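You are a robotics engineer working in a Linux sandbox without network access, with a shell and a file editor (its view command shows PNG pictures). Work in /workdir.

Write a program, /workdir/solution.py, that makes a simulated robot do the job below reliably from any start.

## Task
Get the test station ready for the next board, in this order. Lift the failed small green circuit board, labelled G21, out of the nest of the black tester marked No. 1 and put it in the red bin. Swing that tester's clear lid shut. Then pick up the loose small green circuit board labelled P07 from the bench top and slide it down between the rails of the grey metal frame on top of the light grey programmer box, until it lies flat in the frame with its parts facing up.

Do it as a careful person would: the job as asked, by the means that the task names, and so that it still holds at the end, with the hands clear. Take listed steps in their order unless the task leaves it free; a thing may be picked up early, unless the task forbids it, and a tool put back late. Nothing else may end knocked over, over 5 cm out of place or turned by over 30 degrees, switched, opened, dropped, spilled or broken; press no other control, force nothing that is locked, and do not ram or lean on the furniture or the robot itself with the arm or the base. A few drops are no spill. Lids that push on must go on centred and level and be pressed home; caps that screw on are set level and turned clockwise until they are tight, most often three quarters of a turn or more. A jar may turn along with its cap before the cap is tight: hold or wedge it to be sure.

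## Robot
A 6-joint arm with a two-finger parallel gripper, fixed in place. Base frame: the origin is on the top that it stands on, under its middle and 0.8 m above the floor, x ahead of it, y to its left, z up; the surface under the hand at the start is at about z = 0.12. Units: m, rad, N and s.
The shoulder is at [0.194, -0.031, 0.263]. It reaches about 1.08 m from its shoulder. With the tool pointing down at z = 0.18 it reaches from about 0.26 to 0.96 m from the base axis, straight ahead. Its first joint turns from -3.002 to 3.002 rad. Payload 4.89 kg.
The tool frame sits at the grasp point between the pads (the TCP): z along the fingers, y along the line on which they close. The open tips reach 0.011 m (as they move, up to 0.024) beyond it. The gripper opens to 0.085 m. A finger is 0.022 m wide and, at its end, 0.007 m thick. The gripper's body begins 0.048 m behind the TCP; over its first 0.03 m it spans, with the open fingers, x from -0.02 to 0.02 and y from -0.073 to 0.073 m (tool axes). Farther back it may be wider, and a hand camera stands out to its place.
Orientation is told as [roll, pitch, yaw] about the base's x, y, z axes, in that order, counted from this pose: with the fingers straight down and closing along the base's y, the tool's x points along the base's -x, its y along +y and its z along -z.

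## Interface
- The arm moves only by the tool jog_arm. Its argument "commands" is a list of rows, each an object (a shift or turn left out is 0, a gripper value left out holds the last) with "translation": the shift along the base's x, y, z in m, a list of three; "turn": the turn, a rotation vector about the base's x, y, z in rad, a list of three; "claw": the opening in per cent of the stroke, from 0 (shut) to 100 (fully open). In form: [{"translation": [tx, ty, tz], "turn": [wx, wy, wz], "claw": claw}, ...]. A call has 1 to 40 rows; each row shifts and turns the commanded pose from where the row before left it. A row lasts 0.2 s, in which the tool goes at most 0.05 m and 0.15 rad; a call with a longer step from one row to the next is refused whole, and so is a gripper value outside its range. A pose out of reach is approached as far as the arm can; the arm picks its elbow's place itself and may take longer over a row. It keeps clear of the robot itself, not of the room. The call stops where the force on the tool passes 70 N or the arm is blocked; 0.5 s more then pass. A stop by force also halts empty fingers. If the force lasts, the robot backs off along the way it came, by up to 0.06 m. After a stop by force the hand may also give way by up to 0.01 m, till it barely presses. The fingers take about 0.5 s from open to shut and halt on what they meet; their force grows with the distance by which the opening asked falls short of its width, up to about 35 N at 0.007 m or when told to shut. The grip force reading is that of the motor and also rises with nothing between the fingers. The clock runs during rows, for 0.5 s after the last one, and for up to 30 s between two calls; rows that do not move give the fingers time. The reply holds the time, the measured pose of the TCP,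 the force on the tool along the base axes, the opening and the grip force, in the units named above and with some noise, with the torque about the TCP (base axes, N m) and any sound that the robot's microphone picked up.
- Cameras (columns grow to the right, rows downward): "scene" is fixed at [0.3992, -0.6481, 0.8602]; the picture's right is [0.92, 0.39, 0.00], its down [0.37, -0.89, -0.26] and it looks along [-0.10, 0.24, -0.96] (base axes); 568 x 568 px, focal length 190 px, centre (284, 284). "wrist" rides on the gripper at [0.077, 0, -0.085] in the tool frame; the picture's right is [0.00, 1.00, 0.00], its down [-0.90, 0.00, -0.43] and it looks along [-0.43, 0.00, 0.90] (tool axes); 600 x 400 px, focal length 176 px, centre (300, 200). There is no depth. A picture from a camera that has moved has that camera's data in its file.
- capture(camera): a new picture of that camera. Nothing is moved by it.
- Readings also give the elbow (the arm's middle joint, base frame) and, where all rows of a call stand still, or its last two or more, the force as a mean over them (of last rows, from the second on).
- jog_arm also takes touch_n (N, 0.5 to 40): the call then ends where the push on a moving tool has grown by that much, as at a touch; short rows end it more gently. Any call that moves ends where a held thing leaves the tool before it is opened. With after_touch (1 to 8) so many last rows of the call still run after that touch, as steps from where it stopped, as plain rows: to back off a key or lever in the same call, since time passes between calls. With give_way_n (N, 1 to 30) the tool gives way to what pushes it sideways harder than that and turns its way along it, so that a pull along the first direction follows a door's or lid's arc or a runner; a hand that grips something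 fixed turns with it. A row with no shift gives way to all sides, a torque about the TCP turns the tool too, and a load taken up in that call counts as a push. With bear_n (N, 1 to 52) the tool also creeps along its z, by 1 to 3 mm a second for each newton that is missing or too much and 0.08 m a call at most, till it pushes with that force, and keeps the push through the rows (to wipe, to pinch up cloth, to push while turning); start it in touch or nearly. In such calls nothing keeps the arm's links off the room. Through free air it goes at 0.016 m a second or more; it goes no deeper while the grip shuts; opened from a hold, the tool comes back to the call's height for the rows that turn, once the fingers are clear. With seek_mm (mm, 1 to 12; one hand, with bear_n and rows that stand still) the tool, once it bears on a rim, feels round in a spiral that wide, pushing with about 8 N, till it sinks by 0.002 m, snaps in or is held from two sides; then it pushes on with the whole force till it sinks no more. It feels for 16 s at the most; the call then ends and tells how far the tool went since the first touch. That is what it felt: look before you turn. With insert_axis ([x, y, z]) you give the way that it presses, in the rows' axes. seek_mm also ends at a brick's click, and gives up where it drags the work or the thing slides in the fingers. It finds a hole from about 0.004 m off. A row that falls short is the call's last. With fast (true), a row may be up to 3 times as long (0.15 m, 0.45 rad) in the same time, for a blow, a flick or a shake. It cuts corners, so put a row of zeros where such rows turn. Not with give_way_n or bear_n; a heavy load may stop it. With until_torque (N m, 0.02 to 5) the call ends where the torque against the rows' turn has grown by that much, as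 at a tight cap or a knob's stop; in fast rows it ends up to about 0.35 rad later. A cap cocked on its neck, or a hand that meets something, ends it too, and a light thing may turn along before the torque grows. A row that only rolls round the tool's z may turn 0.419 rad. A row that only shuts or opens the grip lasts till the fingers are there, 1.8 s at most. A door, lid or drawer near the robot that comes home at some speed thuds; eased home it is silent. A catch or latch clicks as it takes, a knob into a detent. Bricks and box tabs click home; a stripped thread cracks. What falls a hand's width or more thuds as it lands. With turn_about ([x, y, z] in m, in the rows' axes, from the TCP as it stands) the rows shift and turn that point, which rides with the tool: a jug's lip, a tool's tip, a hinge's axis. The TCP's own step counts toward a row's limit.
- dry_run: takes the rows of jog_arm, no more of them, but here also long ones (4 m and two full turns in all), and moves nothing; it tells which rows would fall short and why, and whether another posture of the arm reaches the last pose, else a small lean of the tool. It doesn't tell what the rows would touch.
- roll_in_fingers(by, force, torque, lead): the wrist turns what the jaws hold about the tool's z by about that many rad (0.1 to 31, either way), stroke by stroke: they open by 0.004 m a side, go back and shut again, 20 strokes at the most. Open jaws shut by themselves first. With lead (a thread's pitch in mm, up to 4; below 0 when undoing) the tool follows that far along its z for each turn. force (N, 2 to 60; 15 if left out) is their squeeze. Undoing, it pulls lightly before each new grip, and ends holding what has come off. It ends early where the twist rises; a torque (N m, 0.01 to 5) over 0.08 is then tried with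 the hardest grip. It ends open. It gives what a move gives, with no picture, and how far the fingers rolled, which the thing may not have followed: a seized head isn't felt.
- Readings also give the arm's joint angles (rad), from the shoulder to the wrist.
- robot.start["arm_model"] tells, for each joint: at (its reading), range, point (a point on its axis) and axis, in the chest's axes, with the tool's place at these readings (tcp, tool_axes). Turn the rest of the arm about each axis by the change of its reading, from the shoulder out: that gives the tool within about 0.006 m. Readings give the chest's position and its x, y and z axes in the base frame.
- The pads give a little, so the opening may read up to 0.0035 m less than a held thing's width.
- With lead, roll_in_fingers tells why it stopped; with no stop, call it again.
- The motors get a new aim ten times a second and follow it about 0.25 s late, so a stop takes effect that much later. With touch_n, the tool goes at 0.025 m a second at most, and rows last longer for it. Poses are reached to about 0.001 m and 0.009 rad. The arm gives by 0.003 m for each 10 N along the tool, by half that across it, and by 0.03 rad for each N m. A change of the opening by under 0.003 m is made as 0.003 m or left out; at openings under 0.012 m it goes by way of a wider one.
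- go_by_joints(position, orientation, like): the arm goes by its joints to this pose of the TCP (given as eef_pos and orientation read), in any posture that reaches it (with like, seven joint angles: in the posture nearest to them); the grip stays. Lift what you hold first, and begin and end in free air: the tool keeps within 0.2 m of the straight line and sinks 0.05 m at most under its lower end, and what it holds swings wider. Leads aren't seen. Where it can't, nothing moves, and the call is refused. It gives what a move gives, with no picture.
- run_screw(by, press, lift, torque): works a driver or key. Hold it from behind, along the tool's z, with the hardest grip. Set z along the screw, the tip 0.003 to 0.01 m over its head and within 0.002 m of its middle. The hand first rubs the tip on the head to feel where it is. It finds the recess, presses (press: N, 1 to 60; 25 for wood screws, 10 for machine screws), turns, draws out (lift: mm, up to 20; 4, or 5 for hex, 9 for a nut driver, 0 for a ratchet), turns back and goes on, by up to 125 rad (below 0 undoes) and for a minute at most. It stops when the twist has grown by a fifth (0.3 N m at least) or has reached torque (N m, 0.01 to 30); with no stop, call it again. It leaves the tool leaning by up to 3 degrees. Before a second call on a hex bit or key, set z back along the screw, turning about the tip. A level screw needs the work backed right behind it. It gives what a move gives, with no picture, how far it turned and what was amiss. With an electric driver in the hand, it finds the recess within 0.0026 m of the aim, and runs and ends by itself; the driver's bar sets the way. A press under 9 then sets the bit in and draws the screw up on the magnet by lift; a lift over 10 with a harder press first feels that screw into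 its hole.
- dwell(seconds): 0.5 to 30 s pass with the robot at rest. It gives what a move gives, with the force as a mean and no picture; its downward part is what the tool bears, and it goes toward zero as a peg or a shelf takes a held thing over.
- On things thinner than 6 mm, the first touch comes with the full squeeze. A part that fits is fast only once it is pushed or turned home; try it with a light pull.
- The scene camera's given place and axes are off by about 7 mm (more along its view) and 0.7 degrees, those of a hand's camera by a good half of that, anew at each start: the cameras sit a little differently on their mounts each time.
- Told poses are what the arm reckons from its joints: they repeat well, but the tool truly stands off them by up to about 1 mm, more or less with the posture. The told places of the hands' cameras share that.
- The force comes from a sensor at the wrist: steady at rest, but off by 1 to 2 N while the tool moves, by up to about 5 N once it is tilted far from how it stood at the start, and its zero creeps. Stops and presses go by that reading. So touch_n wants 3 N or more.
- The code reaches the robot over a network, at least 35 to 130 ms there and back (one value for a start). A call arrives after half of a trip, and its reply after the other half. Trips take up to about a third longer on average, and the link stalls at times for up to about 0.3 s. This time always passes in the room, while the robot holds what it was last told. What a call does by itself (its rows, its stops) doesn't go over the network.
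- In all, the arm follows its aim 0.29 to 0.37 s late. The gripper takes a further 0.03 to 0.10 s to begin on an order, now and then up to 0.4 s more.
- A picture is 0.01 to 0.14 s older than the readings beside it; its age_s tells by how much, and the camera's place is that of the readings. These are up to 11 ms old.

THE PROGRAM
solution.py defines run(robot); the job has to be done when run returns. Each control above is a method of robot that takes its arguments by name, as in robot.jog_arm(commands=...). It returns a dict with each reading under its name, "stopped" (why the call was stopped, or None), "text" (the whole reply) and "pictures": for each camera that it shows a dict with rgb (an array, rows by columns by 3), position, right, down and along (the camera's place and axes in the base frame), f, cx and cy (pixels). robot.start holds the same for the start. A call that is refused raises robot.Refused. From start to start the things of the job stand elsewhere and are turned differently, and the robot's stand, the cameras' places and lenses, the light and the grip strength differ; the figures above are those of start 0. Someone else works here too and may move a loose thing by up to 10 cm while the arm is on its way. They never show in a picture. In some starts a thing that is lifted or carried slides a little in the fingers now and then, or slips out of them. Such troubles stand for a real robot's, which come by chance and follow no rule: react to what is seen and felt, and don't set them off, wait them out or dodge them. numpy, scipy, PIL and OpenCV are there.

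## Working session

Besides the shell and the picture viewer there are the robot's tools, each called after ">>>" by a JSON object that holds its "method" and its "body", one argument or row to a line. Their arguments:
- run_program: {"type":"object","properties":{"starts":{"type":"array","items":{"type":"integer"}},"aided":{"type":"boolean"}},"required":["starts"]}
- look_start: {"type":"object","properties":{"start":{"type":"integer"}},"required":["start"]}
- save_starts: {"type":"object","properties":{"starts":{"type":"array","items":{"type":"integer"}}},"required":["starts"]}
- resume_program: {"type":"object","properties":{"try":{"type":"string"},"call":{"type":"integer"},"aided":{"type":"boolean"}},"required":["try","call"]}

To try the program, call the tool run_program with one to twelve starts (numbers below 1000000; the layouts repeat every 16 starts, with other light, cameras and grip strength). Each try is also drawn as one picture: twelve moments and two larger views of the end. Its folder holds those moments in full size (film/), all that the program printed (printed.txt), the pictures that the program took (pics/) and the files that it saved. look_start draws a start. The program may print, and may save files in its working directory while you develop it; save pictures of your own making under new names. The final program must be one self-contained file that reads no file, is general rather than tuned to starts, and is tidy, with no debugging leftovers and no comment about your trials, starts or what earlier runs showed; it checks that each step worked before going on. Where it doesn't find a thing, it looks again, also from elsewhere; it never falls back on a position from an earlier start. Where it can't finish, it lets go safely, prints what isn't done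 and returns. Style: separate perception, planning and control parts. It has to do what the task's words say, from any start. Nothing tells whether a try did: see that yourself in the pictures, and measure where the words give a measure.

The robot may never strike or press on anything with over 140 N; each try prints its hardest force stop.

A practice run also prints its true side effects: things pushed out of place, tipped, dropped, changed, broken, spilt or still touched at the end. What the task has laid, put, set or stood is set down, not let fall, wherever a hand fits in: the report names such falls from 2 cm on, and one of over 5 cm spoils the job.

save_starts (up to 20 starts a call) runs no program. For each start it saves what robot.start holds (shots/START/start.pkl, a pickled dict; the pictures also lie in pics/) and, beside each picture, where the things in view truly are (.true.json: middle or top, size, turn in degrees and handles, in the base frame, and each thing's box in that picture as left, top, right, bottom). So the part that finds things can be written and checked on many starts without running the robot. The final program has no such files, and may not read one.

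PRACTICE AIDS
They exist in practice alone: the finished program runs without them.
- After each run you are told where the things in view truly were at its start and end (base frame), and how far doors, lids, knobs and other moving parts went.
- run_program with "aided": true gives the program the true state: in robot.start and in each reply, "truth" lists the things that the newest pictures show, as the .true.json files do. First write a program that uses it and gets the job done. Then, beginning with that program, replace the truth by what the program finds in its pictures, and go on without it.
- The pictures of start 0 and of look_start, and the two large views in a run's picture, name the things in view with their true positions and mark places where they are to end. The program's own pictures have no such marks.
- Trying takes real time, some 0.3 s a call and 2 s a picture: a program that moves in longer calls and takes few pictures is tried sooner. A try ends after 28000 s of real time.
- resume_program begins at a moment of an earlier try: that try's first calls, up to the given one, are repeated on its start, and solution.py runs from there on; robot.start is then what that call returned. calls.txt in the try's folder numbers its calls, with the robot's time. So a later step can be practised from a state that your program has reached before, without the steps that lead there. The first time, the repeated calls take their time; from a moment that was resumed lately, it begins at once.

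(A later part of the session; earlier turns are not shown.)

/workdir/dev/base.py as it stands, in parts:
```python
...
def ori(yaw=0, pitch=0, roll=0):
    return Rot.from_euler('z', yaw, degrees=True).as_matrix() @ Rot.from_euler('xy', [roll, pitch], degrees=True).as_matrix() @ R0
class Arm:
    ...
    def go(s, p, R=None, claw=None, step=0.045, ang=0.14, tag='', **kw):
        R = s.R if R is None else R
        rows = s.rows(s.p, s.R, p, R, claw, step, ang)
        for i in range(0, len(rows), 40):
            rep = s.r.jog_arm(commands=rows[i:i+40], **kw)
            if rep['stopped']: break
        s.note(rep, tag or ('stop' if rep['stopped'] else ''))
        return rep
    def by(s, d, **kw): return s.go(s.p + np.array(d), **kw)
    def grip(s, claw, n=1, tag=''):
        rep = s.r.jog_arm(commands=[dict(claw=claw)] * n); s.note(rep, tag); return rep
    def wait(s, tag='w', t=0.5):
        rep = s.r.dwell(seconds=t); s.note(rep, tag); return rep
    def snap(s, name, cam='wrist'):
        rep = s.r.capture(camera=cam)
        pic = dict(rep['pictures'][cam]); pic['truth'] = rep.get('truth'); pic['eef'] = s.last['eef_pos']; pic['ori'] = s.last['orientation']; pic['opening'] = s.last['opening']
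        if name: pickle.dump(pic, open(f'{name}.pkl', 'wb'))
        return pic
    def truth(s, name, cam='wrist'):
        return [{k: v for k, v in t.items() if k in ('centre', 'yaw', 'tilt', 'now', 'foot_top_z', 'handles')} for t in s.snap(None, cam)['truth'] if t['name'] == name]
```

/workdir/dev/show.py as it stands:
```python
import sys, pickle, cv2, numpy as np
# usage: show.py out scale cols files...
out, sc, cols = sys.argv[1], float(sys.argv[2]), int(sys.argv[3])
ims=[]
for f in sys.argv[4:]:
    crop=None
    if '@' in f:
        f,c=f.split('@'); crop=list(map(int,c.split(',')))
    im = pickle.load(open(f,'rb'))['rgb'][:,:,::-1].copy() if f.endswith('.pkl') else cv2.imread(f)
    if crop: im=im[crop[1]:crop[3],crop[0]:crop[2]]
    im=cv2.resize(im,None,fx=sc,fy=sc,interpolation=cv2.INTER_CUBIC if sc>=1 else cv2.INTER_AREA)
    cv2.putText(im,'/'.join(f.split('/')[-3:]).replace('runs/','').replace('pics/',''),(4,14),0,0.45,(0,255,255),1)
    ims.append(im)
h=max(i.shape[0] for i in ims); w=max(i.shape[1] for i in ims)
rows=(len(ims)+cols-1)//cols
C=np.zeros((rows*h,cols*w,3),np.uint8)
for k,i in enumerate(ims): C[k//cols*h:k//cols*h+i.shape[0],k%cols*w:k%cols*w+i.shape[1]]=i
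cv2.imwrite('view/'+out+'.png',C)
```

```bash
cd /workdir; R=runs/006_start3; head -32 $R/printed.txt | cut -c1-150; python3 dev/show.py a 0.9 3 $R/p{0,1,2,3,4}.pkl $R/s0.pkl@0,100,568,500
```

```text
a t=3.1 [0.3253, -0.6781, 0.4] [0.002, 0.002, -1.574] F [-0.1, 0.1, 0.4] M [-0.02, 0.01, 0.0] op 0.0201 0.0  
0 0 every row is in reach
0 15 every row is in reach
10 0 every row is in reach
10 15 every row is in reach
20 0 would fall short: row 1 (row 1: joint 3 at its end (1 is at the shoulder); short by 0.029 m and 0.052 rad; no clear posture reaches the last pose
20 15 every row is in reach
30 0 would fall short: row 1 (row 1: joint 3 at its end (1 is at the shoulder); short by 0.051 m and 0.14 rad; no clear posture reaches the last pose 
30 15 every row is in reach
38 0 would fall short: row 1 (row 1: joint 3 at its end (1 is at the shoulder); short by 0.069 m and 0.227 rad; no clear posture reaches the last pose
38 15 every row is in reach
pre t=5.2 [0.4196, -0.7472, 0.3372] [-0.307, -0.007, -1.565] F [0.4, 0.5, 0.6] M [-0.07, 0.05, 0.04] op 0.0201 0.0  
in t=7.8 [0.4219, -0.7575, 0.2994] [-0.356, -0.004, -1.567] F [0.5, 0.0, 0.7] M [0.01, 0.05, 0.03] op 0.0201 0.0  
grip t=9.0 [0.422, -0.7575, 0.2994] [-0.356, -0.004, -1.567] F [0.7, 0.1, 0.4] M [-0.01, 0.11, 0.04] op 0.0 26.4  
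120 t=11.8 [0.4137, -0.7721, 0.2688] [-0.377, -0.003, -1.566] F [0.8, 0.5, 1.3] M [-0.06, 0.09, 0.06] op 0.0 26.8  
      [{'centre': [0.35, -0.777, 0.202], 'handles': [[0.421, -0.778, 0.23]], 'now': 128.0}]
110 t=14.2 [0.394, -0.7765, 0.2861] [-0.318, -0.002, -1.572] F [6.1, 3.8, 2.8] M [0.09, 0.09, -0.06] op 0.0 25.8  
      [{'centre': [0.342, -0.777, 0.212], 'handles': [[0.408, -0.778, 0.249]], 'now': 120.1}]
100 t=16.8 [0.3681, -0.7776, 0.3037] [-0.255, -0.002, -1.573] F [6.0, 3.7, 5.0] M [0.06, 0.08, -0.02] op 0.0 26.1  
      [{'centre': [0.329, -0.777, 0.223], 'handles': [[0.387, -0.778, 0.272]], 'now': 109.6}]
90 t=19.4 [0.3401, -0.7781, 0.3169] [-0.197, 0.003, -1.571] F [5.3, 6.7, 7.8] M [0.14, 0.09, -0.05] op 0.0 26.0  
      [{'centre': [0.314, -0.777, 0.231], 'handles': [[0.362, -0.778, 0.29]], 'now': 99.1}]
loose t=22.9 [0.3408, -0.7779, 0.3179] [-0.196, 0.003, -1.571] F [2.4, -0.4, 2.9] M [0.07, 0.04, 0.0] op 0.0168 0.1  
      [{'centre': [0.31, -0.777, 0.233], 'handles': [[0.357, -0.778, 0.293]], 'now': 97.0}]
80 t=26.8 [0.3094, -0.7787, 0.3253] [-0.135, -0.005, -1.571] F [3.4, 3.3, 10.5] M [0.17, 0.13, -0.04] op 0.0 27.0  
      [{'centre': [0.297, -0.777, 0.237], 'handles': [[0.333, -0.778, 0.304]], 'now': 88.3}]
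70 t=29.2 [0.2806, -0.7789, 0.3279] [-0.063, 0.003, -1.571] F [1.0, 1.8, 9.1] M [0.11, 0.08, -0.02] op 0.0 26.9  
      [{'centre': [0.281, -0.777, 0.239], 'handles': [[0.306, -0.778, 0.311]], 'now': 78.7}]
loose t=32.3 [0.2808, -0.7788, 0.3281] [-0.061, 0.005, -1.571] F [0.3, 0.3, 1.7] M [0.02, -0.01, -0.01] op 0.0172 0.0  
      [{'centre': [0.28, -0.777, 0.239], 'handles': [[0.304, -0.778, 0.312]], 'now': 78.1}]
60 t=36.2 [0.2491, -0.7785, 0.3244] [-0.007, -0.005, -1.571] F [-1.5, 1.0, 7.2] M [0.1, 0.1, 0.0] op 0.0 27.5  
      [{'centre': [0.262, -0.777, 0.239], 'handles': [[0.273, -0.778, 0.314]], 'now': 67.5}]
```

View /workdir/view/a.png

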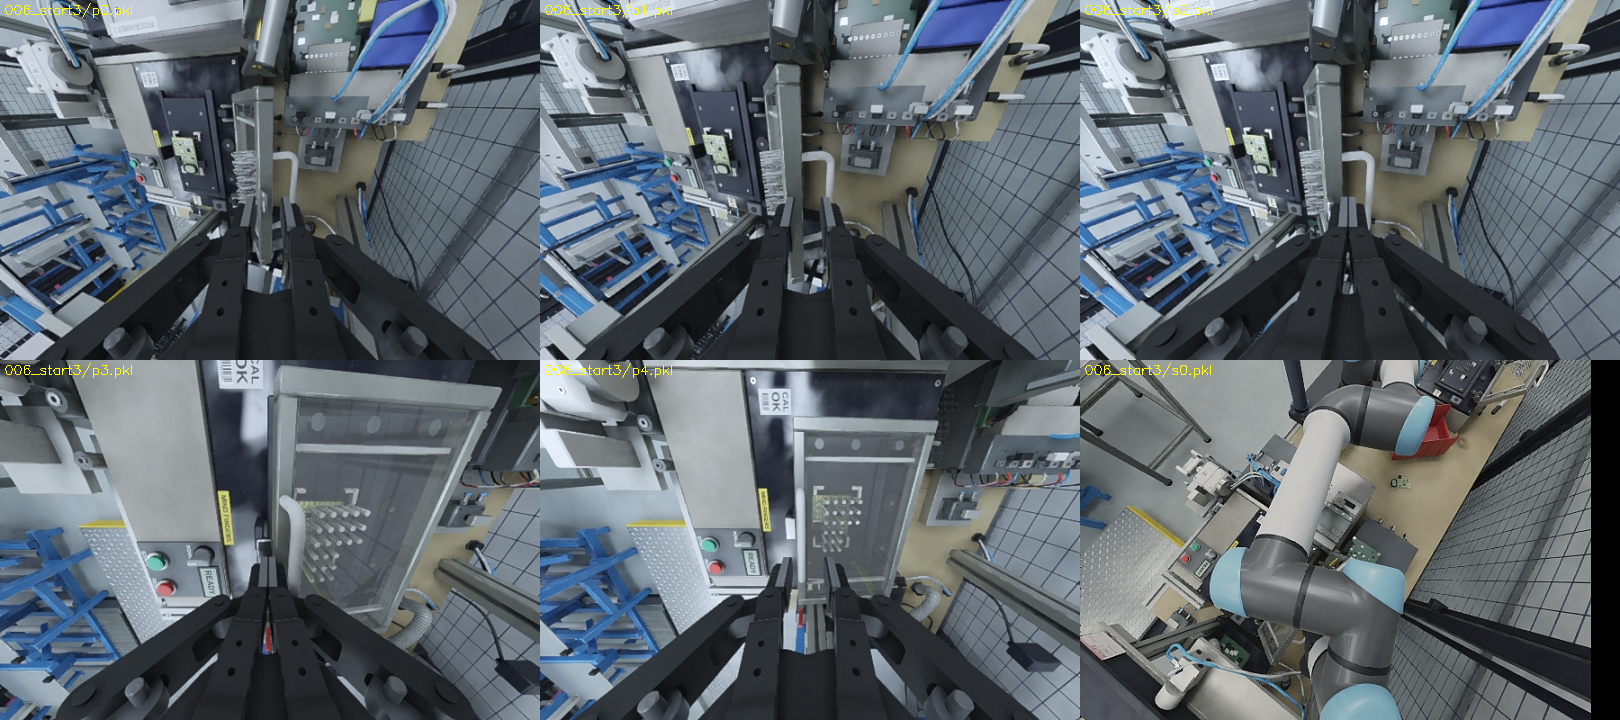

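```bash
cd /workdir; cat > dev/e5.py <<'EOF'
def Rax(ax, d): return Rot.from_euler(ax, d, degrees=True).as_matrix()
def wrap_to(yaw, lo): return (yaw - lo) % 360 + lo
def turn_to(a, p, yaw0, yaw1, **kw):
    n = int(abs(yaw1 - yaw0) // 120) + 1; p0 = a.p.copy()
    for i in range(1, n + 1): a.go(p0 + (np.array(p) - p0) * i / n, ori(yaw0 + (yaw1 - yaw0) * i / n), **kw)
def run(robot):
    a = Arm(robot); T = robot.start['truth']
    get = lambda n: [t for t in T if t['name'] == n]
    g = np.array([t for t in get('circuit board') if 0.1 < t['centre'][2] < 0.2][0]['centre'])
    p7 = [t for t in get('circuit board') if t['centre'][2] < 0.1][0]
    b = get('reject bin')[0]; lid = get('far tester lid')[0]; nest = np.array(get('programmer nest')[0]['top'])
    # G21
    a.go([g[0], g[1] + 0.016, 0.30], ori(-90), claw=82); a.snap('g0')
    a.go([g[0], g[1] + 0.016, 0.19], ori(-90)); a.snap('g1')
    a.go([g[0], g[1] + 0.016, 0.142 - 0.004 + 0.02], ori(-90), step=0.004, touch_n=3, tag='down'); a.snap('g2')
    a.grip(0, tag='grip'); a.snap('g3')
    a.by([0, 0, 0.03], step=0.005, tag='lift'); a.snap('g4'); print(a.truth('circuit board')[:1])
    a.by([0, 0, 0.13]); a.snap('g5')
    a.go([0.3, -0.4, 0.33], ori(-90))
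    c = np.array(b['centre']); yaw = wrap_to(b['yaw'], -180); yaw = yaw - 180 if yaw > 0 else yaw
    turn_to(a, [c[0], c[1], 0.3], -90, yaw); a.snap('g6')
    R = ori(yaw) @ Rax('y', -14); print('camera side z', R[2, 0])
    u = ori(yaw)[:, 0]; tip = np.array([c[0], c[1], 0]) + 0.031 * u
    a.go(tip + [0, 0, 0.16] - 0.02 * R[:, 2], R, tag='over'); a.snap('g7')
    a.go(tip + [0, 0, 0.0] - 0.02 * R[:, 2], R, step=0.005, touch_n=3, tag='bin'); a.snap('g8'); print(a.truth('circuit board')[:2])
    a.grip(82, tag='open'); a.snap('g9'); print(a.truth('circuit board')[:2], a.truth('reject bin'))
    a.by([0, 0, 0.2]); a.go([c[0], c[1], 0.3], ori(yaw)); a.snap('g10')
    turn_to(a, [0.35, -0.45, 0.38], yaw, -90)
    # lid
    piv = np.array(lid['pivot']); piv[1] += 0.002
    def bar(ang):
        t = np.radians(158.2 - ang); return piv + 0.169 * np.array([np.cos(t), 0, np.sin(t)])
    def tool(beta, lean): return Rax('y', beta) @ Rax('x', -lean) @ ori(-90)
    R = tool(30, 20); z = R[:, 2]
    a.go(bar(128) - z * 0.10, R, claw=26, tag='pre'); a.snap('p0')
    a.go(bar(128) - z * 0.012, R, step=0.005, touch_n=4, tag='in'); a.snap('p1')
    a.grip(0, tag='grip'); a.snap('p2')
    for ang in (120, 110, 100, 90, 80, 70, 60, 45, 30, 20, 10, 5, 2, 0):
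        R = tool(30 * max(0, (ang - 30) / 98), 20); z = R[:, 2]
        a.go(bar(ang) - z * 0.012, R, step=0.01, tag='%d' % ang); print('     ', a.truth('far tester lid'))
        if ang in (100, 70, 30):
            a.grip(20); a.wait('loose', 1); print('     ', a.truth('far tester lid')); a.grip(0)
    a.snap('p3')
    a.by([0, 0, -0.006], step=0.001, touch_n=15, tag='press'); print('     ', a.truth('far tester lid'))
    a.grip(30, tag='open')
    a.by(-z * 0.08, tag='up'); a.snap('p4'); print('     ', a.truth('far tester lid'))
    a.go([0.25, -0.6, 0.35], ori(-90)); a.snap('p5')
    # P07
    c = np.array(p7['centre']); yaw = wrap_to(p7['yaw'] + 90, -225)
    along = Rax('z', p7['yaw'])[:, 1]; c = c - 0.016 * along
    turn_to(a, [c[0], c[1], 0.3], -90, yaw, claw=80); a.snap('q0')
    a.go([c[0], c[1], 0.05], ori(yaw)); a.snap('q1')
    a.go([c[0], c[1], 0.0], ori(yaw), step=0.004, touch_n=3, tag='bench'); a.snap('q2')
    a.by([0, 0, 0.0013], claw=73, tag='c1')
    a.by([0, 0, 0.0011], claw=0, tag='c2'); a.wait(); a.snap('q3')
    a.by([0, 0, 0.03], step=0.005, tag='lift'); a.snap('q4'); print(a.truth('circuit board')[:2])
    a.by([0, 0, 0.25], tag='up'); a.snap('q5')
    turn_to(a, [nest[0] - 0.016, nest[1], 0.29], yaw, 0); a.snap('q6')
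    a.go([nest[0] - 0.016, nest[1], 0.245], ori(0), tag='over'); a.snap('q7'); print(a.truth('circuit board')[:3])
    a.go([nest[0] - 0.016, nest[1], 0.22], ori(0), step=0.002, touch_n=3, tag='rail'); a.snap('q8'); print(a.truth('circuit board')[:3])
    a.grip(76, tag='open'); a.snap('q9'); print(a.truth('circuit board')[:3])
    a.by([0, 0, 0.08]); a.snap('q10')
EOF
cat dev/base.py dev/e5.py > solution.py
```

```text
(no output)
```

>>> {"method": "run_program", "body": {
  "starts": [3],
  "aided": true
}}

```text
start 3: the program ran to its end; ended at 108 s after 113 calls; force stops 1, the hardest at 100 N; side effects: board g was dropped, not set down; board p was dragged, not carried; circuit board was let fall 11 cm into its place; picture: runs/007_start3/film.png
truly, at the start (base frame, m): circuit board middle [0.164, -0.778, 0.147], turned 180.0 degrees; reject bin middle [0.362, 0.022, 0.063], turned 132.0 degrees; far tester lid middle [0.35, -0.777, 0.202], turned to 128.0 degrees (shut 0.0, open 128.0); circuit board middle [0.405, -0.171, 0.005], turned 120.0 degrees; programmer nest top [0.301, -0.512, 0.204], turned -90.0 degrees
truly, at the end (base frame, m): circuit board middle [0.352, 0.034, 0.009], turned -139.0 degrees; reject bin middle [0.362, 0.022, 0.063], turned 132.0 degrees; far tester lid middle [0.184, -0.777, 0.169], turned to -0.0 degrees (shut 0.0, open 128.0); circuit board middle [0.309, -0.174, 0.005], turned 121.0 degrees; programmer nest top [0.301, -0.512, 0.204], turned -90.0 degrees; far tester probe nest middle [0.175, -0.766, 0.129], slid to -0.0 (shut 0.0, open 0.004); thing middle [0.45, -0.772, 0.045], turned -180.0 degrees; far tester power switch middle [0.026, -0.813, 0.136], turned to 90.0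 degrees (shut 0.0, open 90.0); thing middle [0.619, -0.62, 0.042], turned 180.0 degrees
truly, parts that move: far tester lid turns from 0 (shut) to 128 (open) degrees: 128 at the start, -0 to 128 on the way, -0 at the end; far tester probe nest slides from 0 (shut) to 4 (open) mm: -0 at the start, -0 to 0.5 on the way, -0 at the end; far tester power switch turns from 0 (shut) to 90 (open) degrees: 90 at the start, 90 to 90 on the way, 90 at the end; tray clamp pad slides from 0 (shut) to 20 (open) mm: -0 at the start, -0 to -0 on the way, -0 at the end; far tester start button slides from 0 (shut) to 4 (open) mm: -0 at the start, -0 to -0 on the way, -0 at the end; far tester reset button slides from 0 (shut) to 4 (open) mm: -0 at the start, -0 to -0 on the way, -0 at the end; air shut-off lever turns from 0 (shut) to 90 (open) degrees: 0 at the start, 0 to 0 on the way, 0 at the end; turner head turns from 0 (shut) to 180 (open) degrees: 0 at the start, 0 to 0 on the way, 0 at the end
, 0.209]], 'now': 0.5}]
press t=74.6 [0.1175, -0.7745, 0.2193] [0.0, -0.352, -1.569] F [-14.8, -18.5, 17.4] M [0.0, 0.24, -0.27] op 0.008 34.0  
      [{'centre': [0.184, -0.777, 0.169], 'handles': [[0.118, -0.778, 0.208]], 'now': -0.0}]
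open t=76.6 [0.1174, -0.7745, 0.2193] [0.0, -0.352, -1.571] F [0.2, -0.4, 0.9] M [0.11, 0.02, -0.01] op 0.0252 0.2  
up t=77.7 [0.1242, -0.7401, 0.2828] [0.012, -0.325, -1.566] F [-0.4, -0.4, 0.2] M [0.07, -0.05, 0.0] op 0.0252 0.2  
      [{'centre': [0.184, -0.777, 0.169], 'handles': [[0.118, -0.778, 0.208]], 'now': -0.0}]
bench t=87.4 [0.4188, -0.1637, 0.0163] [0.0, -0.003, -2.613] F [0.2, -0.2, 1.8] M [0.03, 0.01, 0.0] op 0.0683 0.0 stopped in row 11: the force on the tool changed by as much  
c1 t=89.1 [0.419, -0.1639, 0.0193] [0.0, -0.002, -2.611] F [-0.5, -0.3, 2.5] M [0.04, 0.03, 0.01] op 0.0571 0.0  
c2 t=90.8 [0.4192, -0.164, 0.0235] [0.004, -0.002, -2.611] F [-3.3, 4.1, 27.3] M [0.17, 0.07, 0.13] op 0.0 26.9 stopped in row 1: the force on the tool passed its limit at  
w t=91.9 [0.4189, -0.1637, 0.0236] [0.006, -0.002, -2.611] F [-0.2, 0.3, 1.3] M [0.0, 0.03, 0.01] op 0.0 27.2  
lift t=93.8 [0.4192, -0.1638, 0.0535] [0.007, 0.0, -2.611] F [-0.1, -0.2, 0.1] M [0.03, -0.02, 0.0] op 0.0 26.8  
[{'centre': [0.352, 0.034, 0.009], 'yaw': -139.0, 'tilt': 0, 'foot_top_z': [0.004, 0.015]}, {'centre': [0.309, -0.174, 0.005], 'yaw': 121.0, 'tilt': 0, 'foot_top_z': [0.0, 0.011]}]
up t=95.8 [0.4192, -0.1636, 0.3039] [0.009, 0.0, -2.611] F [0.2, -0.2, 0.0] M [0.04, 0.04, -0.01] op 0.0 27.6  
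over t=102.2 [0.2852, -0.5107, 0.2448] [0.002, -0.007, 0.007] F [0.0, -0.3, 0.3] M [0.05, 0.01, -0.01] op 0.0 27.3  
[{'centre': [0.352, 0.034, 0.009], 'yaw': -139.0, 'tilt': 0, 'foot_top_z': [0.004, 0.015]}, {'centre': [0.309, -0.174, 0.005], 'yaw': 121.0, 'tilt': 0, 'foot_top_z': [0.0, 0.011]}]
rail t=105.2 [0.2856, -0.5122, 0.2274] [-0.002, -0.002, 0.0] F [-0.2, 0.0, 1.2] M [0.02, -0.01, 0.0] op 0.0 27.5 stopped in row 12: the force on the tool changed by as much  
[{'centre': [0.352, 0.034, 0.009], 'yaw': -139.0, 'tilt': 0, 'foot_top_z': [0.004, 0.015]}, {'centre': [0.309, -0.174, 0.005], 'yaw': 121.0, 'tilt': 0, 'foot_top_z': [0.0, 0.011]}]
open t=106.6 [0.2855, -0.5125, 0.2289] [-0.004, -0.002, 0.0] F [0.0, -1.3, 2.1] M [0.08, 0.03, 0.01] op 0.0653 0.2  
[{'centre': [0.352, 0.034, 0.009], 'yaw': -139.0, 'tilt': 0, 'foot_top_z': [0.004, 0.015]}, {'centre': [0.309, -0.174, 0.005], 'yaw': 121.0, 'tilt': 0, 'foot_top_z': [0.0, 0.011]}]
```

```bash
cd /workdir; R=runs/007_start3; head -52 $R/printed.txt | sed "s/'handles': \[\[[^]]*\]\], //; s/'centre': \[0.[0-9]*, -0.777, [0-9.]*\], //" | cut -c1-175; python3 dev/show.py a 1.4 4 $R/g{2,3,5,6,7,8,9}.pkl@150,80,450,320 $R/q0.pkl@150,80,450,320
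```

```text
down t=6.8 [0.1638, -0.7615, 0.1589] [-0.003, -0.002, -1.563] F [0.2, -0.2, 1.1] M [0.03, 0.04, 0.01] op 0.0704 0.1  
grip t=8.6 [0.1638, -0.7616, 0.1592] [-0.003, -0.003, -1.563] F [0.1, 0.3, 2.6] M [0.01, 0.04, 0.02] op 0.0559 33.7  
lift t=10.6 [0.1631, -0.7615, 0.1891] [-0.003, -0.002, -1.563] F [0.0, 0.1, -0.1] M [-0.01, 0.0, -0.01] op 0.0559 33.9  
[{'centre': [0.164, -0.778, 0.177], 'yaw': 180.0, 'tilt': 0, 'foot_top_z': [0.171, 0.182]}]
camera side z -0.24192189559966767
over t=20.4 [0.338, 0.0488, 0.1799] [-0.002, -0.243, -0.838] F [0.0, -0.4, 0.4] M [0.08, 0.0, -0.01] op 0.0559 34.2  
bin t=23.3 [0.338, 0.0487, 0.1361] [-0.002, -0.241, -0.838] F [0.1, -0.3, 0.1] M [0.06, 0.0, -0.03] op 0.0559 33.9  
[{'centre': [0.351, 0.035, 0.127], 'yaw': -138.0, 'tilt': 13, 'foot_top_z': [0.112, 0.142]}, {'centre': [0.405, -0.171, 0.005], 'yaw': 120.0, 'tilt': 0, 'foot_top_z': [0.0, 0.
open t=24.5 [0.338, 0.0487, 0.1361] [-0.002, -0.241, -0.838] F [0.1, -0.6, 0.5] M [0.09, 0.01, -0.02] op 0.07 0.0  ['heard: thud']
[{'centre': [0.352, 0.034, 0.009], 'yaw': -139.0, 'tilt': 0, 'foot_top_z': [0.004, 0.015]}, {'centre': [0.405, -0.171, 0.005], 'yaw': 120.0, 'tilt': 0, 'foot_top_z': [0.0, 0.0
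pre t=34.5 [0.4675, -0.7443, 0.3109] [-0.55, -0.298, -1.395] F [0.5, -0.1, 0.5] M [0.05, 0.08, -0.02] op 0.0219 0.0  
in t=38.8 [0.4257, -0.7738, 0.239] [-0.55, -0.298, -1.386] F [0.8, 0.0, 0.9] M [0.05, 0.08, -0.01] op 0.0219 0.1  
grip t=40.0 [0.4254, -0.7738, 0.2393] [-0.551, -0.306, -1.396] F [1.0, 0.0, 2.3] M [-0.37, 0.15, -0.12] op 0.008 34.2  
120 t=41.4 [0.4139, -0.7737, 0.2567] [-0.499, -0.302, -1.413] F [4.3, -3.2, -1.5] M [0.0, -0.06, -0.61] op 0.008 34.0  
      [{'now': 121.1}]
110 t=42.9 [0.3915, -0.7738, 0.2811] [-0.457, -0.314, -1.426] F [1.8, -2.5, -2.6] M [0.18, -0.09, -0.61] op 0.008 33.6  
      [{'now': 110.1}]
100 t=44.3 [0.3678, -0.7736, 0.299] [-0.396, -0.328, -1.44] F [0.3, -2.4, -5.2] M [0.16, -0.04, -0.68] op 0.008 33.8  
      [{'now': 100.3}]
loose t=47.4 [0.368, -0.7737, 0.299] [-0.394, -0.33, -1.445] F [2.4, -0.1, 0.4] M [0.07, 0.09, -0.05] op 0.0177 0.6  
      [{'now': 102.0}]
90 t=50.0 [0.3415, -0.7737, 0.313] [-0.341, -0.328, -1.452] F [1.3, 0.0, -4.0] M [0.26, -0.07, -0.86] op 0.008 33.3  
      [{'now': 90.3}]
80 t=51.6 [0.3122, -0.7734, 0.3224] [-0.281, -0.333, -1.473] F [1.3, -0.3, -2.9] M [0.24, -0.01, -0.71] op 0.008 32.9  
      [{'now': 80.2}]
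70 t=52.9 [0.284, -0.7736, 0.3257] [-0.229, -0.339, -1.492] F [1.9, 2.1, 1.5] M [0.36, -0.08, -0.74] op 0.008 34.2  
      [{'now': 70.7}]
loose t=55.6 [0.2836, -0.7746, 0.3256] [-0.234, -0.349, -1.465] F [0.7, -0.5, 0.6] M [0.12, 0.1, -0.06] op 0.0177 0.1  
      [{'now': 70.7}]
60 t=58.3 [0.2526, -0.775, 0.3243] [-0.166, -0.34, -1.517] F [0.6, -7.7, 2.1] M [0.14, -0.02, -0.62] op 0.008 33.6  
      [{'now': 60.3}]
45 t=60.0 [0.2085, -0.7751, 0.3115] [-0.089, -0.349, -1.54] F [0.4, -9.8, 1.2] M [0.25, -0.04, -0.6] op 0.008 33.8  
      [{'now': 45.1}]
30 t=61.8 [0.1703, -0.7747, 0.2888] [0.002, -0.351, -1.569] F [-0.5, -14.3, 0.4] M [0.22, -0.06, -0.57] op 0.008 33.4  
      [{'now': 30.4}]
loose t=65.3 [0.1692, -0.7747, 0.2879] [0.002, -0.349, -1.578] F [-1.8, 0.3, -1.2] M [0.12, 0.11, -0.08] op 0.0177 1.1  
      [{'now': 27.7}]
20 t=67.8 [0.1489, -0.7748, 0.2717] [-0.002, -0.354, -1.566] F [-7.0, -13.3, 5.9] M [0.09, 0.11, -0.67] op 0.008 33.6  
      [{'now': 20.4}]
10 t=69.3 [0.1301, -0.7745, 0.2457] [-0.004, -0.358, -1.564] F [-10.5, -16.8, 5.0] M [0.07, 0.08, -0.58] op 0.008 33.8  
      [{'now': 9.7}]
5 t=70.5 [0.123, -0.7746, 0.2319] [-0.004, -0.353, -1.568] F [-14.0, -17.3, 4.1] M [-0.11, 0.17, -0.31] op 0.008 33.2  
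      [{'now': 4.6}]
2 t=71.4 [0.1198, -0.7746, 0.2256] [0.0, -0.353, -1.566] F [-14.3, -19.9, 4.7] M [-0.06, 0.11, -0.39] op 0.008 33.8  
      [{'now': 2.1}]
0 t=72.4 [0.118, -0.7745, 0.2209] [0.002, -0.35, -1.569] F [-15.9, -21.0, 8.0] M [-0.36, 0.16, -0.25] op 0.008 34.0  ['heard: click']
      [{'now': 0.5}]
press t=74.6 [0.1175, -0.7745, 0.2193] [0.0, -0.352, -1.569] F [-14.8, -18.5, 17.4] M [0.0, 0.24, -0.27] op 0.008 34.0  
      [{'now': -0.0}]
open t=76.6 [0.1174, -0.7745, 0.2193] [0.0, -0.352, -1.571] F [0.2, -0.4, 0.9] M [0.11, 0.02, -0.01] op 0.0252 0.2  
up t=77.7 [0.1242, -0.7401, 0.2828] [0.012, -0.325, -1.566] F [-0.4, -0.4, 0.2] M [0.07, -0.05, 0.0] op 0.0252 0.2  
      [{'now': -0.0}]
```

View /workdir/view/a.png

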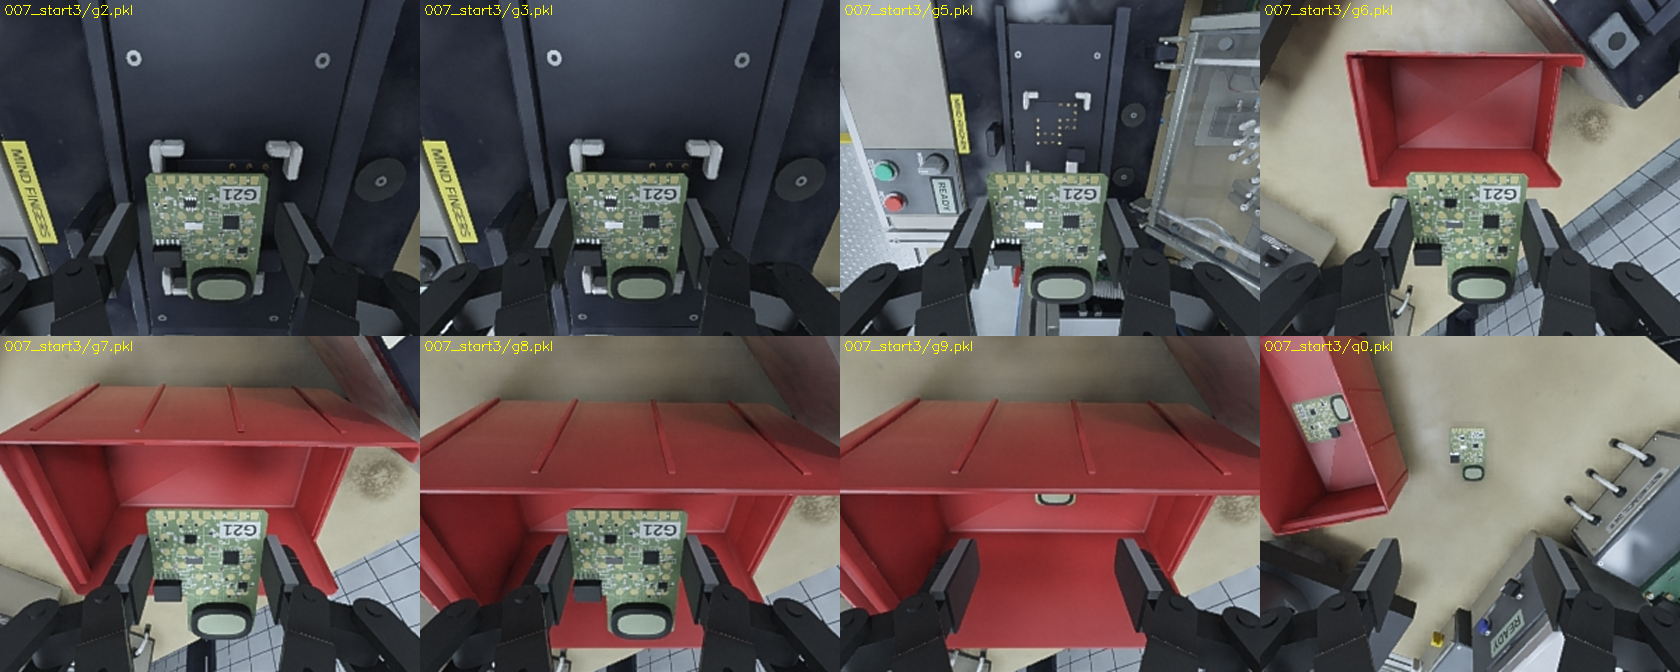

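```bash
cd /workdir; cat > dev/e6.py <<'EOF'
def Rax(ax, d): return Rot.from_euler(ax, d, degrees=True).as_matrix()
def run(robot):
    a = Arm(robot)
    a.go([0.4, -0.1, 0.3], ori(-45), tag='a')
    def dry(poses):
        rows = []; p, R = a.p, a.R
        for q, S in poses:
            rows.append(dict(translation=list(q - p), turn=list(Rot.from_matrix(S @ R.T).as_rotvec()))); p, R = q, S
        return robot.dry_run(commands=rows)
    first = True
    for c, byaw in (((0.362, 0.022), 132), ((0.309, 0.074), 14), ((0.308, 0.097), 86), ((0.296, 0.084), -179), ((0.324, -0.049), -39), ((0.25, 0.1), 0), ((0.25, 0.1), 90), ((0.27, -0.1), 45)):
        for k in (0, 180):
            yaw = (byaw + k + 200) % 360 - 200
            for tilt in (14, -14):
                R = ori(yaw) @ Rax('y', tilt); tip = np.array([*c, 0.014]) + 0.031 * ori(yaw)[:, 0]
                r = dry([(np.array([*c, 0.3]), ori((yaw - 45) / 2)), (np.array([*c, 0.3]), ori(yaw)), (tip + [0, 0, 0.16], R), (tip - 0.02 * R[:, 2], R)])
                if first: print(r); first = False
                print(c, yaw, tilt, r['text'][:170])
    for p in ((0.3, -0.24), (0.3, -0.17), (0.25, -0.2), (0.22, -0.24), (0.28, -0.1)):
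        for yaw in (0, -90, -180, 90):
            r = dry([(np.array([*p, 0.3]), ori((yaw - 45) / 2)), (np.array([*p, 0.3]), ori(yaw)), (np.array([*p, 0.018]), ori(yaw))])
            print(p, yaw, r['text'][:170])
EOF
cat dev/base.py dev/e6.py > solution.py
```

```text
(no output)
```

>>> {"method": "run_program", "body": {
  "starts": [3]
}}

```text
start 3: the program ran to its end; ended at 5 s after 53 calls; force stops 0; side effects: none; picture: runs/008_start3/film.png
truly, at the start (base frame, m): circuit board middle [0.164, -0.778, 0.147], turned 180.0 degrees; reject bin middle [0.362, 0.022, 0.063], turned 132.0 degrees; far tester lid middle [0.35, -0.777, 0.202], turned to 128.0 degrees (shut 0.0, open 128.0); circuit board middle [0.405, -0.171, 0.005], turned 120.0 degrees; programmer nest top [0.301, -0.512, 0.204], turned -90.0 degrees
truly, at the end (base frame, m): circuit board middle [0.164, -0.778, 0.147], turned 180.0 degrees; reject bin middle [0.362, 0.022, 0.063], turned 132.0 degrees; far tester lid middle [0.35, -0.777, 0.202], turned to 128.0 degrees (shut 0.0, open 128.0); circuit board middle [0.405, -0.171, 0.005], turned 120.0 degrees; programmer nest top [0.301, -0.512, 0.204], turned -90.0 degrees; programmer power switch middle [0.285, -0.316, 0.103], turned to 90.0 degrees (shut 0.0, open 90.0); programmer write button middle [0.195, -0.321, 0.103], slid to -0.0 (shut 0.0, open 0.004); thing middle [0.48, -0.372, 0.028], turned 180.0 degrees; thing middle [0.535, -0.372, 0.028], turned 180.0 degrees; near tester lid middle [0.54, 0.313, 0.202], turned to 128.0 degrees (shut 0.0, open 128.0)
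truly, parts that move: far tester lid turns from 0 (shut) to 128 (open) degrees: 128 at the start, 128 to 128 on the way, 128 at the end; near tester lid turns from 0 (shut) to 128 (open) degrees: 128 at the start, 128 to 128 on the way, 128 at the end; programmer power switch turns from 0 (shut) to 90 (open) degrees: 90 at the start, 90 to 90 on the way, 90 at the end; programmer write button slides from 0 (shut) to 4 (open) mm: -0 at the start, -0 to -0 on the way, -0 at the end
body; short by 0.11 m and 0.0 rad; another posture of the arm reaches the last pose)
(0.27, -0.1) 45 -14 would fall short: row 3, 4 (row 3: the arm would meet the robot's body; short by 0.049 m and 0.105 rad; another posture of the arm reaches the last pose)
(0.27, -0.1) -135 14 would fall short: row 4 (row 4: the arm would meet the robot's body; short by 0.116 m and 0.0 rad; another posture of the arm reaches the last pose)
(0.27, -0.1) -135 -14 would fall short: row 4 (row 4: the arm would meet the robot's body; short by 0.019 m and 0.0 rad; no clear posture reaches the last pose from here; it does with the tool
(0.3, -0.24) 0 every row is in reach
(0.3, -0.24) -90 every row is in reach
(0.3, -0.24) -180 every row is in reach
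(0.3, -0.24) 90 every row is in reach
(0.3, -0.17) 0 every row is in reach
(0.3, -0.17) -90 every row is in reach
(0.3, -0.17) -180 every row is in reach
(0.3, -0.17) 90 every row is in reach
(0.25, -0.2) 0 would fall short: row 3 (row 3: the arm would meet the robot's body; short by 0.041 m and 0.0 rad; no clear posture reaches the last pose from here; it does with the tool
(0.25, -0.2) -90 would fall short: row 3 (row 3: the arm would meet the robot's body; short by 0.043 m and 0.0 rad; no clear posture reaches the last pose from here; it does with the tool
(0.25, -0.2) -180 would fall short: row 3 (row 3: the arm would meet the robot's body; short by 0.041 m and 0.0 rad; no clear posture reaches the last pose from here; it does with the tool
(0.25, -0.2) 90 would fall short: row 3 (row 3: the arm would meet the robot's body; short by 0.04 m and 0.0 rad; no clear posture reaches the last pose from here; it does with the tool 
(0.22, -0.24) 0 every row is in reach
(0.22, -0.24) -90 every row is in reach
(0.22, -0.24) -180 every row is in reach
(0.22, -0.24) 90 every row is in reach
(0.28, -0.1) 0 would fall short: row 3 (row 3: the arm would meet the robot's body; short by 0.117 m and 0.0 rad; another posture of the arm reaches the last pose)
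(0.28, -0.1) -90 would fall short: row 3 (row 3: the arm would meet the robot's body; short by 0.117 m and 0.0 rad; another posture of the arm reaches the last pose)
(0.28, -0.1) -180 would fall short: row 3 (row 3: the arm would meet the robot's body; short by 0.117 m and 0.0 rad; another posture of the arm reaches the last pose)
(0.28, -0.1) 90 would fall short: row 3 (row 3: the arm would meet the robot's body; short by 0.117 m and 0.0 rad; another posture of the arm reaches the last pose)
```

```bash
cd /workdir; cat runs/008_start3/printed.txt | cut -c1-200 | sed 's/every row is in reach/ok/' | awk '/ok$/{printf "%s | ", $0; next}{print}'
```

```text
a t=2.7 [0.3999, -0.0992, 0.3007] [-0.002, 0.0, -0.784] F [-0.1, -0.3, 0.6] M [0.05, -0.02, 0.0] op 0.0852 0.0  
{'stopped': None, 'text': 'ok', 'every row is in reach': '', 'pictures': {}}
(0.362, 0.022) 132 14 ok | (0.362, 0.022) 132 -14 ok | (0.362, 0.022) -48 14 ok | (0.362, 0.022) -48 -14 would fall short: row 4 (row 4: the arm would meet the robot's body; short by 0.101 m and 0.0 rad; no clear posture reaches the last pose from here; it does with the tool
(0.309, 0.074) 14 14 ok | (0.309, 0.074) 14 -14 would fall short: row 3, 4 (row 3: the arm would meet the robot's body; short by 0.03 m and 0.052 rad; no clear posture reaches the last pose from here; it does with the 
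(0.309, 0.074) -166 14 would fall short: row 4 (row 4: the arm would meet the robot's body; short by 0.138 m and 0.0 rad; another posture of the arm reaches the last pose)
(0.309, 0.074) -166 -14 ok | (0.308, 0.097) 86 14 would fall short: row 4 (row 4: the arm would meet the robot's body; short by 0.01 m and 0.0 rad; no clear posture reaches the last pose from here; it does with the tool 
(0.308, 0.097) 86 -14 would fall short: row 4 (row 4: the arm would meet the robot's body; short by 0.097 m and 0.0 rad; another posture of the arm reaches the last pose)
(0.308, 0.097) -94 14 would fall short: row 4 (row 4: the arm would meet the robot's body; short by 0.088 m and 0.0 rad; no clear posture reaches the last pose from here; it does with the tool
(0.308, 0.097) -94 -14 ok | (0.296, 0.084) -179 14 would fall short: row 3, 4 (row 3: the arm would meet the robot's body; short by 0.006 m and 0.017 rad; another posture of the arm reaches the last pose)
(0.296, 0.084) -179 -14 ok | (0.296, 0.084) 1 14 ok | (0.296, 0.084) 1 -14 would fall short: row 3, 4 (row 3: the arm would meet the robot's body; short by 0.05 m and 0.105 rad; no clear posture reaches the last pose from here; it does with the 
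(0.324, -0.049) -39 14 ok | (0.324, -0.049) -39 -14 would fall short: row 3, 4 (row 3: the arm would meet the robot's body; short by 0.019 m and 0.035 rad; no clear posture reaches the last pose from here; it does with the
(0.324, -0.049) 141 14 would fall short: row 2, 3, 4 (row 2: joint 6 at its end (1 is at the shoulder); short by 0.001 m and 0.087 rad; another posture of the arm reaches the last pose)
(0.324, -0.049) 141 -14 would fall short: row 2, 3, 4 (row 2: joint 6 at its end (1 is at the shoulder); short by 0.001 m and 0.087 rad; another posture of the arm reaches the last pose)
(0.25, 0.1) 0 14 would fall short: row 3, 4 (row 3: the arm would meet the robot's body; short by 0.031 m and 0.052 rad; another posture of the arm reaches the last pose)
(0.25, 0.1) 0 -14 would fall short: row 3, 4 (row 3: the arm would meet the robot's body; short by 0.081 m and 0.157 rad; no clear posture reaches the last pose from here; it does with the
(0.25, 0.1) -180 14 would fall short: row 3, 4 (row 3: the arm would meet the robot's body; short by 0.023 m and 0.035 rad; no clear posture reaches the last pose from here; it does with the
(0.25, 0.1) -180 -14 ok | (0.25, 0.1) 90 14 would fall short: row 4 (row 4: the arm would meet the robot's body; short by 0.123 m and 0.0 rad; another posture of the arm reaches the last pose)
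(0.25, 0.1) 90 -14 would fall short: row 3, 4 (row 3: the arm would meet the robot's body; short by 0.096 m and 0.175 rad; another posture of the arm reaches the last pose)
(0.25, 0.1) -90 14 would fall short: row 3, 4 (row 3: the arm would meet the robot's body; short by 0.081 m and 0.157 rad; another posture of the arm reaches the last pose)
(0.25, 0.1) -90 -14 would fall short: row 4 (row 4: the arm would meet the robot's body; short by 0.054 m and 0.0 rad; no clear posture reaches the last pose from here; it does with the tool
(0.27, -0.1) 45 14 would fall short: row 4 (row 4: the arm would meet the robot's body; short by 0.11 m and 0.0 rad; another posture of the arm reaches the last pose)
(0.27, -0.1) 45 -14 would fall short: row 3, 4 (row 3: the arm would meet the robot's body; short by 0.049 m and 0.105 rad; another posture of the arm reaches the last pose)
(0.27, -0.1) -135 14 would fall short: row 4 (row 4: the arm would meet the robot's body; short by 0.116 m and 0.0 rad; another posture of the arm reaches the last pose)
(0.27, -0.1) -135 -14 would fall short: row 4 (row 4: the arm would meet the robot's body; short by 0.019 m and 0.0 rad; no clear posture reaches the last pose from here; it does with the tool
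(0.3, -0.24) 0 ok | (0.3, -0.24) -90 ok | (0.3, -0.24) -180 ok | (0.3, -0.24) 90 ok | (0.3, -0.17) 0 ok | (0.3, -0.17) -90 ok | (0.3, -0.17) -180 ok | (0.3, -0.17) 90 ok | (0.25, -0.2) 0 would fall short: row 3 (row 3: the arm would meet the robot's body; short by 0.041 m and 0.0 rad; no clear posture reaches the last pose from here; it does with the tool
(0.25, -0.2) -90 would fall short: row 3 (row 3: the arm would meet the robot's body; short by 0.043 m and 0.0 rad; no clear posture reaches the last pose from here; it does with the tool
(0.25, -0.2) -180 would fall short: row 3 (row 3: the arm would meet the robot's body; short by 0.041 m and 0.0 rad; no clear posture reaches the last pose from here; it does with the tool
(0.25, -0.2) 90 would fall short: row 3 (row 3: the arm would meet the robot's body; short by 0.04 m and 0.0 rad; no clear posture reaches the last pose from here; it does with the tool 
(0.22, -0.24) 0 ok | (0.22, -0.24) -90 ok | (0.22, -0.24) -180 ok | (0.22, -0.24) 90 ok | (0.28, -0.1) 0 would fall short: row 3 (row 3: the arm would meet the robot's body; short by 0.117 m and 0.0 rad; another posture of the arm reaches the last pose)
(0.28, -0.1) -90 would fall short: row 3 (row 3: the arm would meet the robot's body; short by 0.117 m and 0.0 rad; another posture of the arm reaches the last pose)
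(0.28, -0.1) -180 would fall short: row 3 (row 3: the arm would meet the robot's body; short by 0.117 m and 0.0 rad; another posture of the arm reaches the last pose)
(0.28, -0.1) 90 would fall short: row 3 (row 3: the arm would meet the robot's body; short by 0.117 m and 0.0 rad; another posture of the arm reaches the last pose)
```

```bash
cd /workdir; cat > dev/e7.py <<'EOF'
def turn_to(a, p, yaw0, yaw1, **kw):
    n = int(abs(yaw1 - yaw0) // 120) + 1; p0 = a.p.copy()
    for i in range(1, n + 1): a.go(p0 + (np.array(p) - p0) * i / n, ori(yaw0 + (yaw1 - yaw0) * i / n), **kw)
def run(robot):
    a = Arm(robot); T = robot.start['truth']
    get = lambda n: [t for t in T if t['name'] == n]
    g = np.array([t for t in get('circuit board') if 0.1 < t['centre'][2] < 0.2][0]['centre']); g[2] = 0
    f = np.array(get('programmer nest')[0]['top']); f[2] = 0
    b = np.array(get('reject bin')[0]['centre']); b[2] = 0
    a.go([0.27, -0.52, 0.45], ori(0)); a.snap('v0')
    a.go(f + [0.04, 0, 0.30], ori(0)); a.snap('f0')
    a.go(f + [0.01, 0, 0.26], ori(0)); a.snap('f1')
    a.go(f + [0, -0.02, 0.30], ori(-90)); a.snap('f2')
    a.go(f + [-0.06, 0, 0.28], ori(-180)); a.snap('f3')
    a.go(g + [0, -0.02, 0.33], ori(-90)); a.snap('t0')
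    a.go(g + [0, -0.02, 0.22], ori(-90)); a.snap('t1')
    a.go(g + [0, -0.02, 0.18], ori(-90)); a.snap('t2')
    a.go(g + [0.02, 0, 0.22], ori(0)); a.snap('t3')
    a.go(g + [0.02, 0, 0.35], ori(0)); a.snap('t4')
    a.go([0.42, -0.3, 0.40], ori(0)); a.snap('v1')
    a.go([0.44, -0.02, 0.40], ori(0)); a.snap('v2')
    a.go([0.40, 0.15, 0.40], ori(0)); a.snap('v3')
    a.go(b + [0.02, 0, 0.30], ori(0)); a.snap('b0')
    a.go(b + [0.0, -0.03, 0.30], ori(-90)); pic = a.snap('b1')
    ps = [t for t in pic['truth'] + a.snap('s', 'scene')['truth'] + T if t['name'] == 'circuit board' and t['centre'][2] < 0.1]
    p = np.array(ps[0]['centre']); p[2] = 0
    a.go(p + [0, -0.03, 0.28], ori(-90)); a.snap('p0')
    a.go(p + [0.03, 0, 0.28], ori(0))
    a.go(p + [0.03, 0, 0.19], ori(0)); a.snap('p1')
EOF
cat dev/base.py dev/e7.py > solution.py
```

```text
(no output)
```

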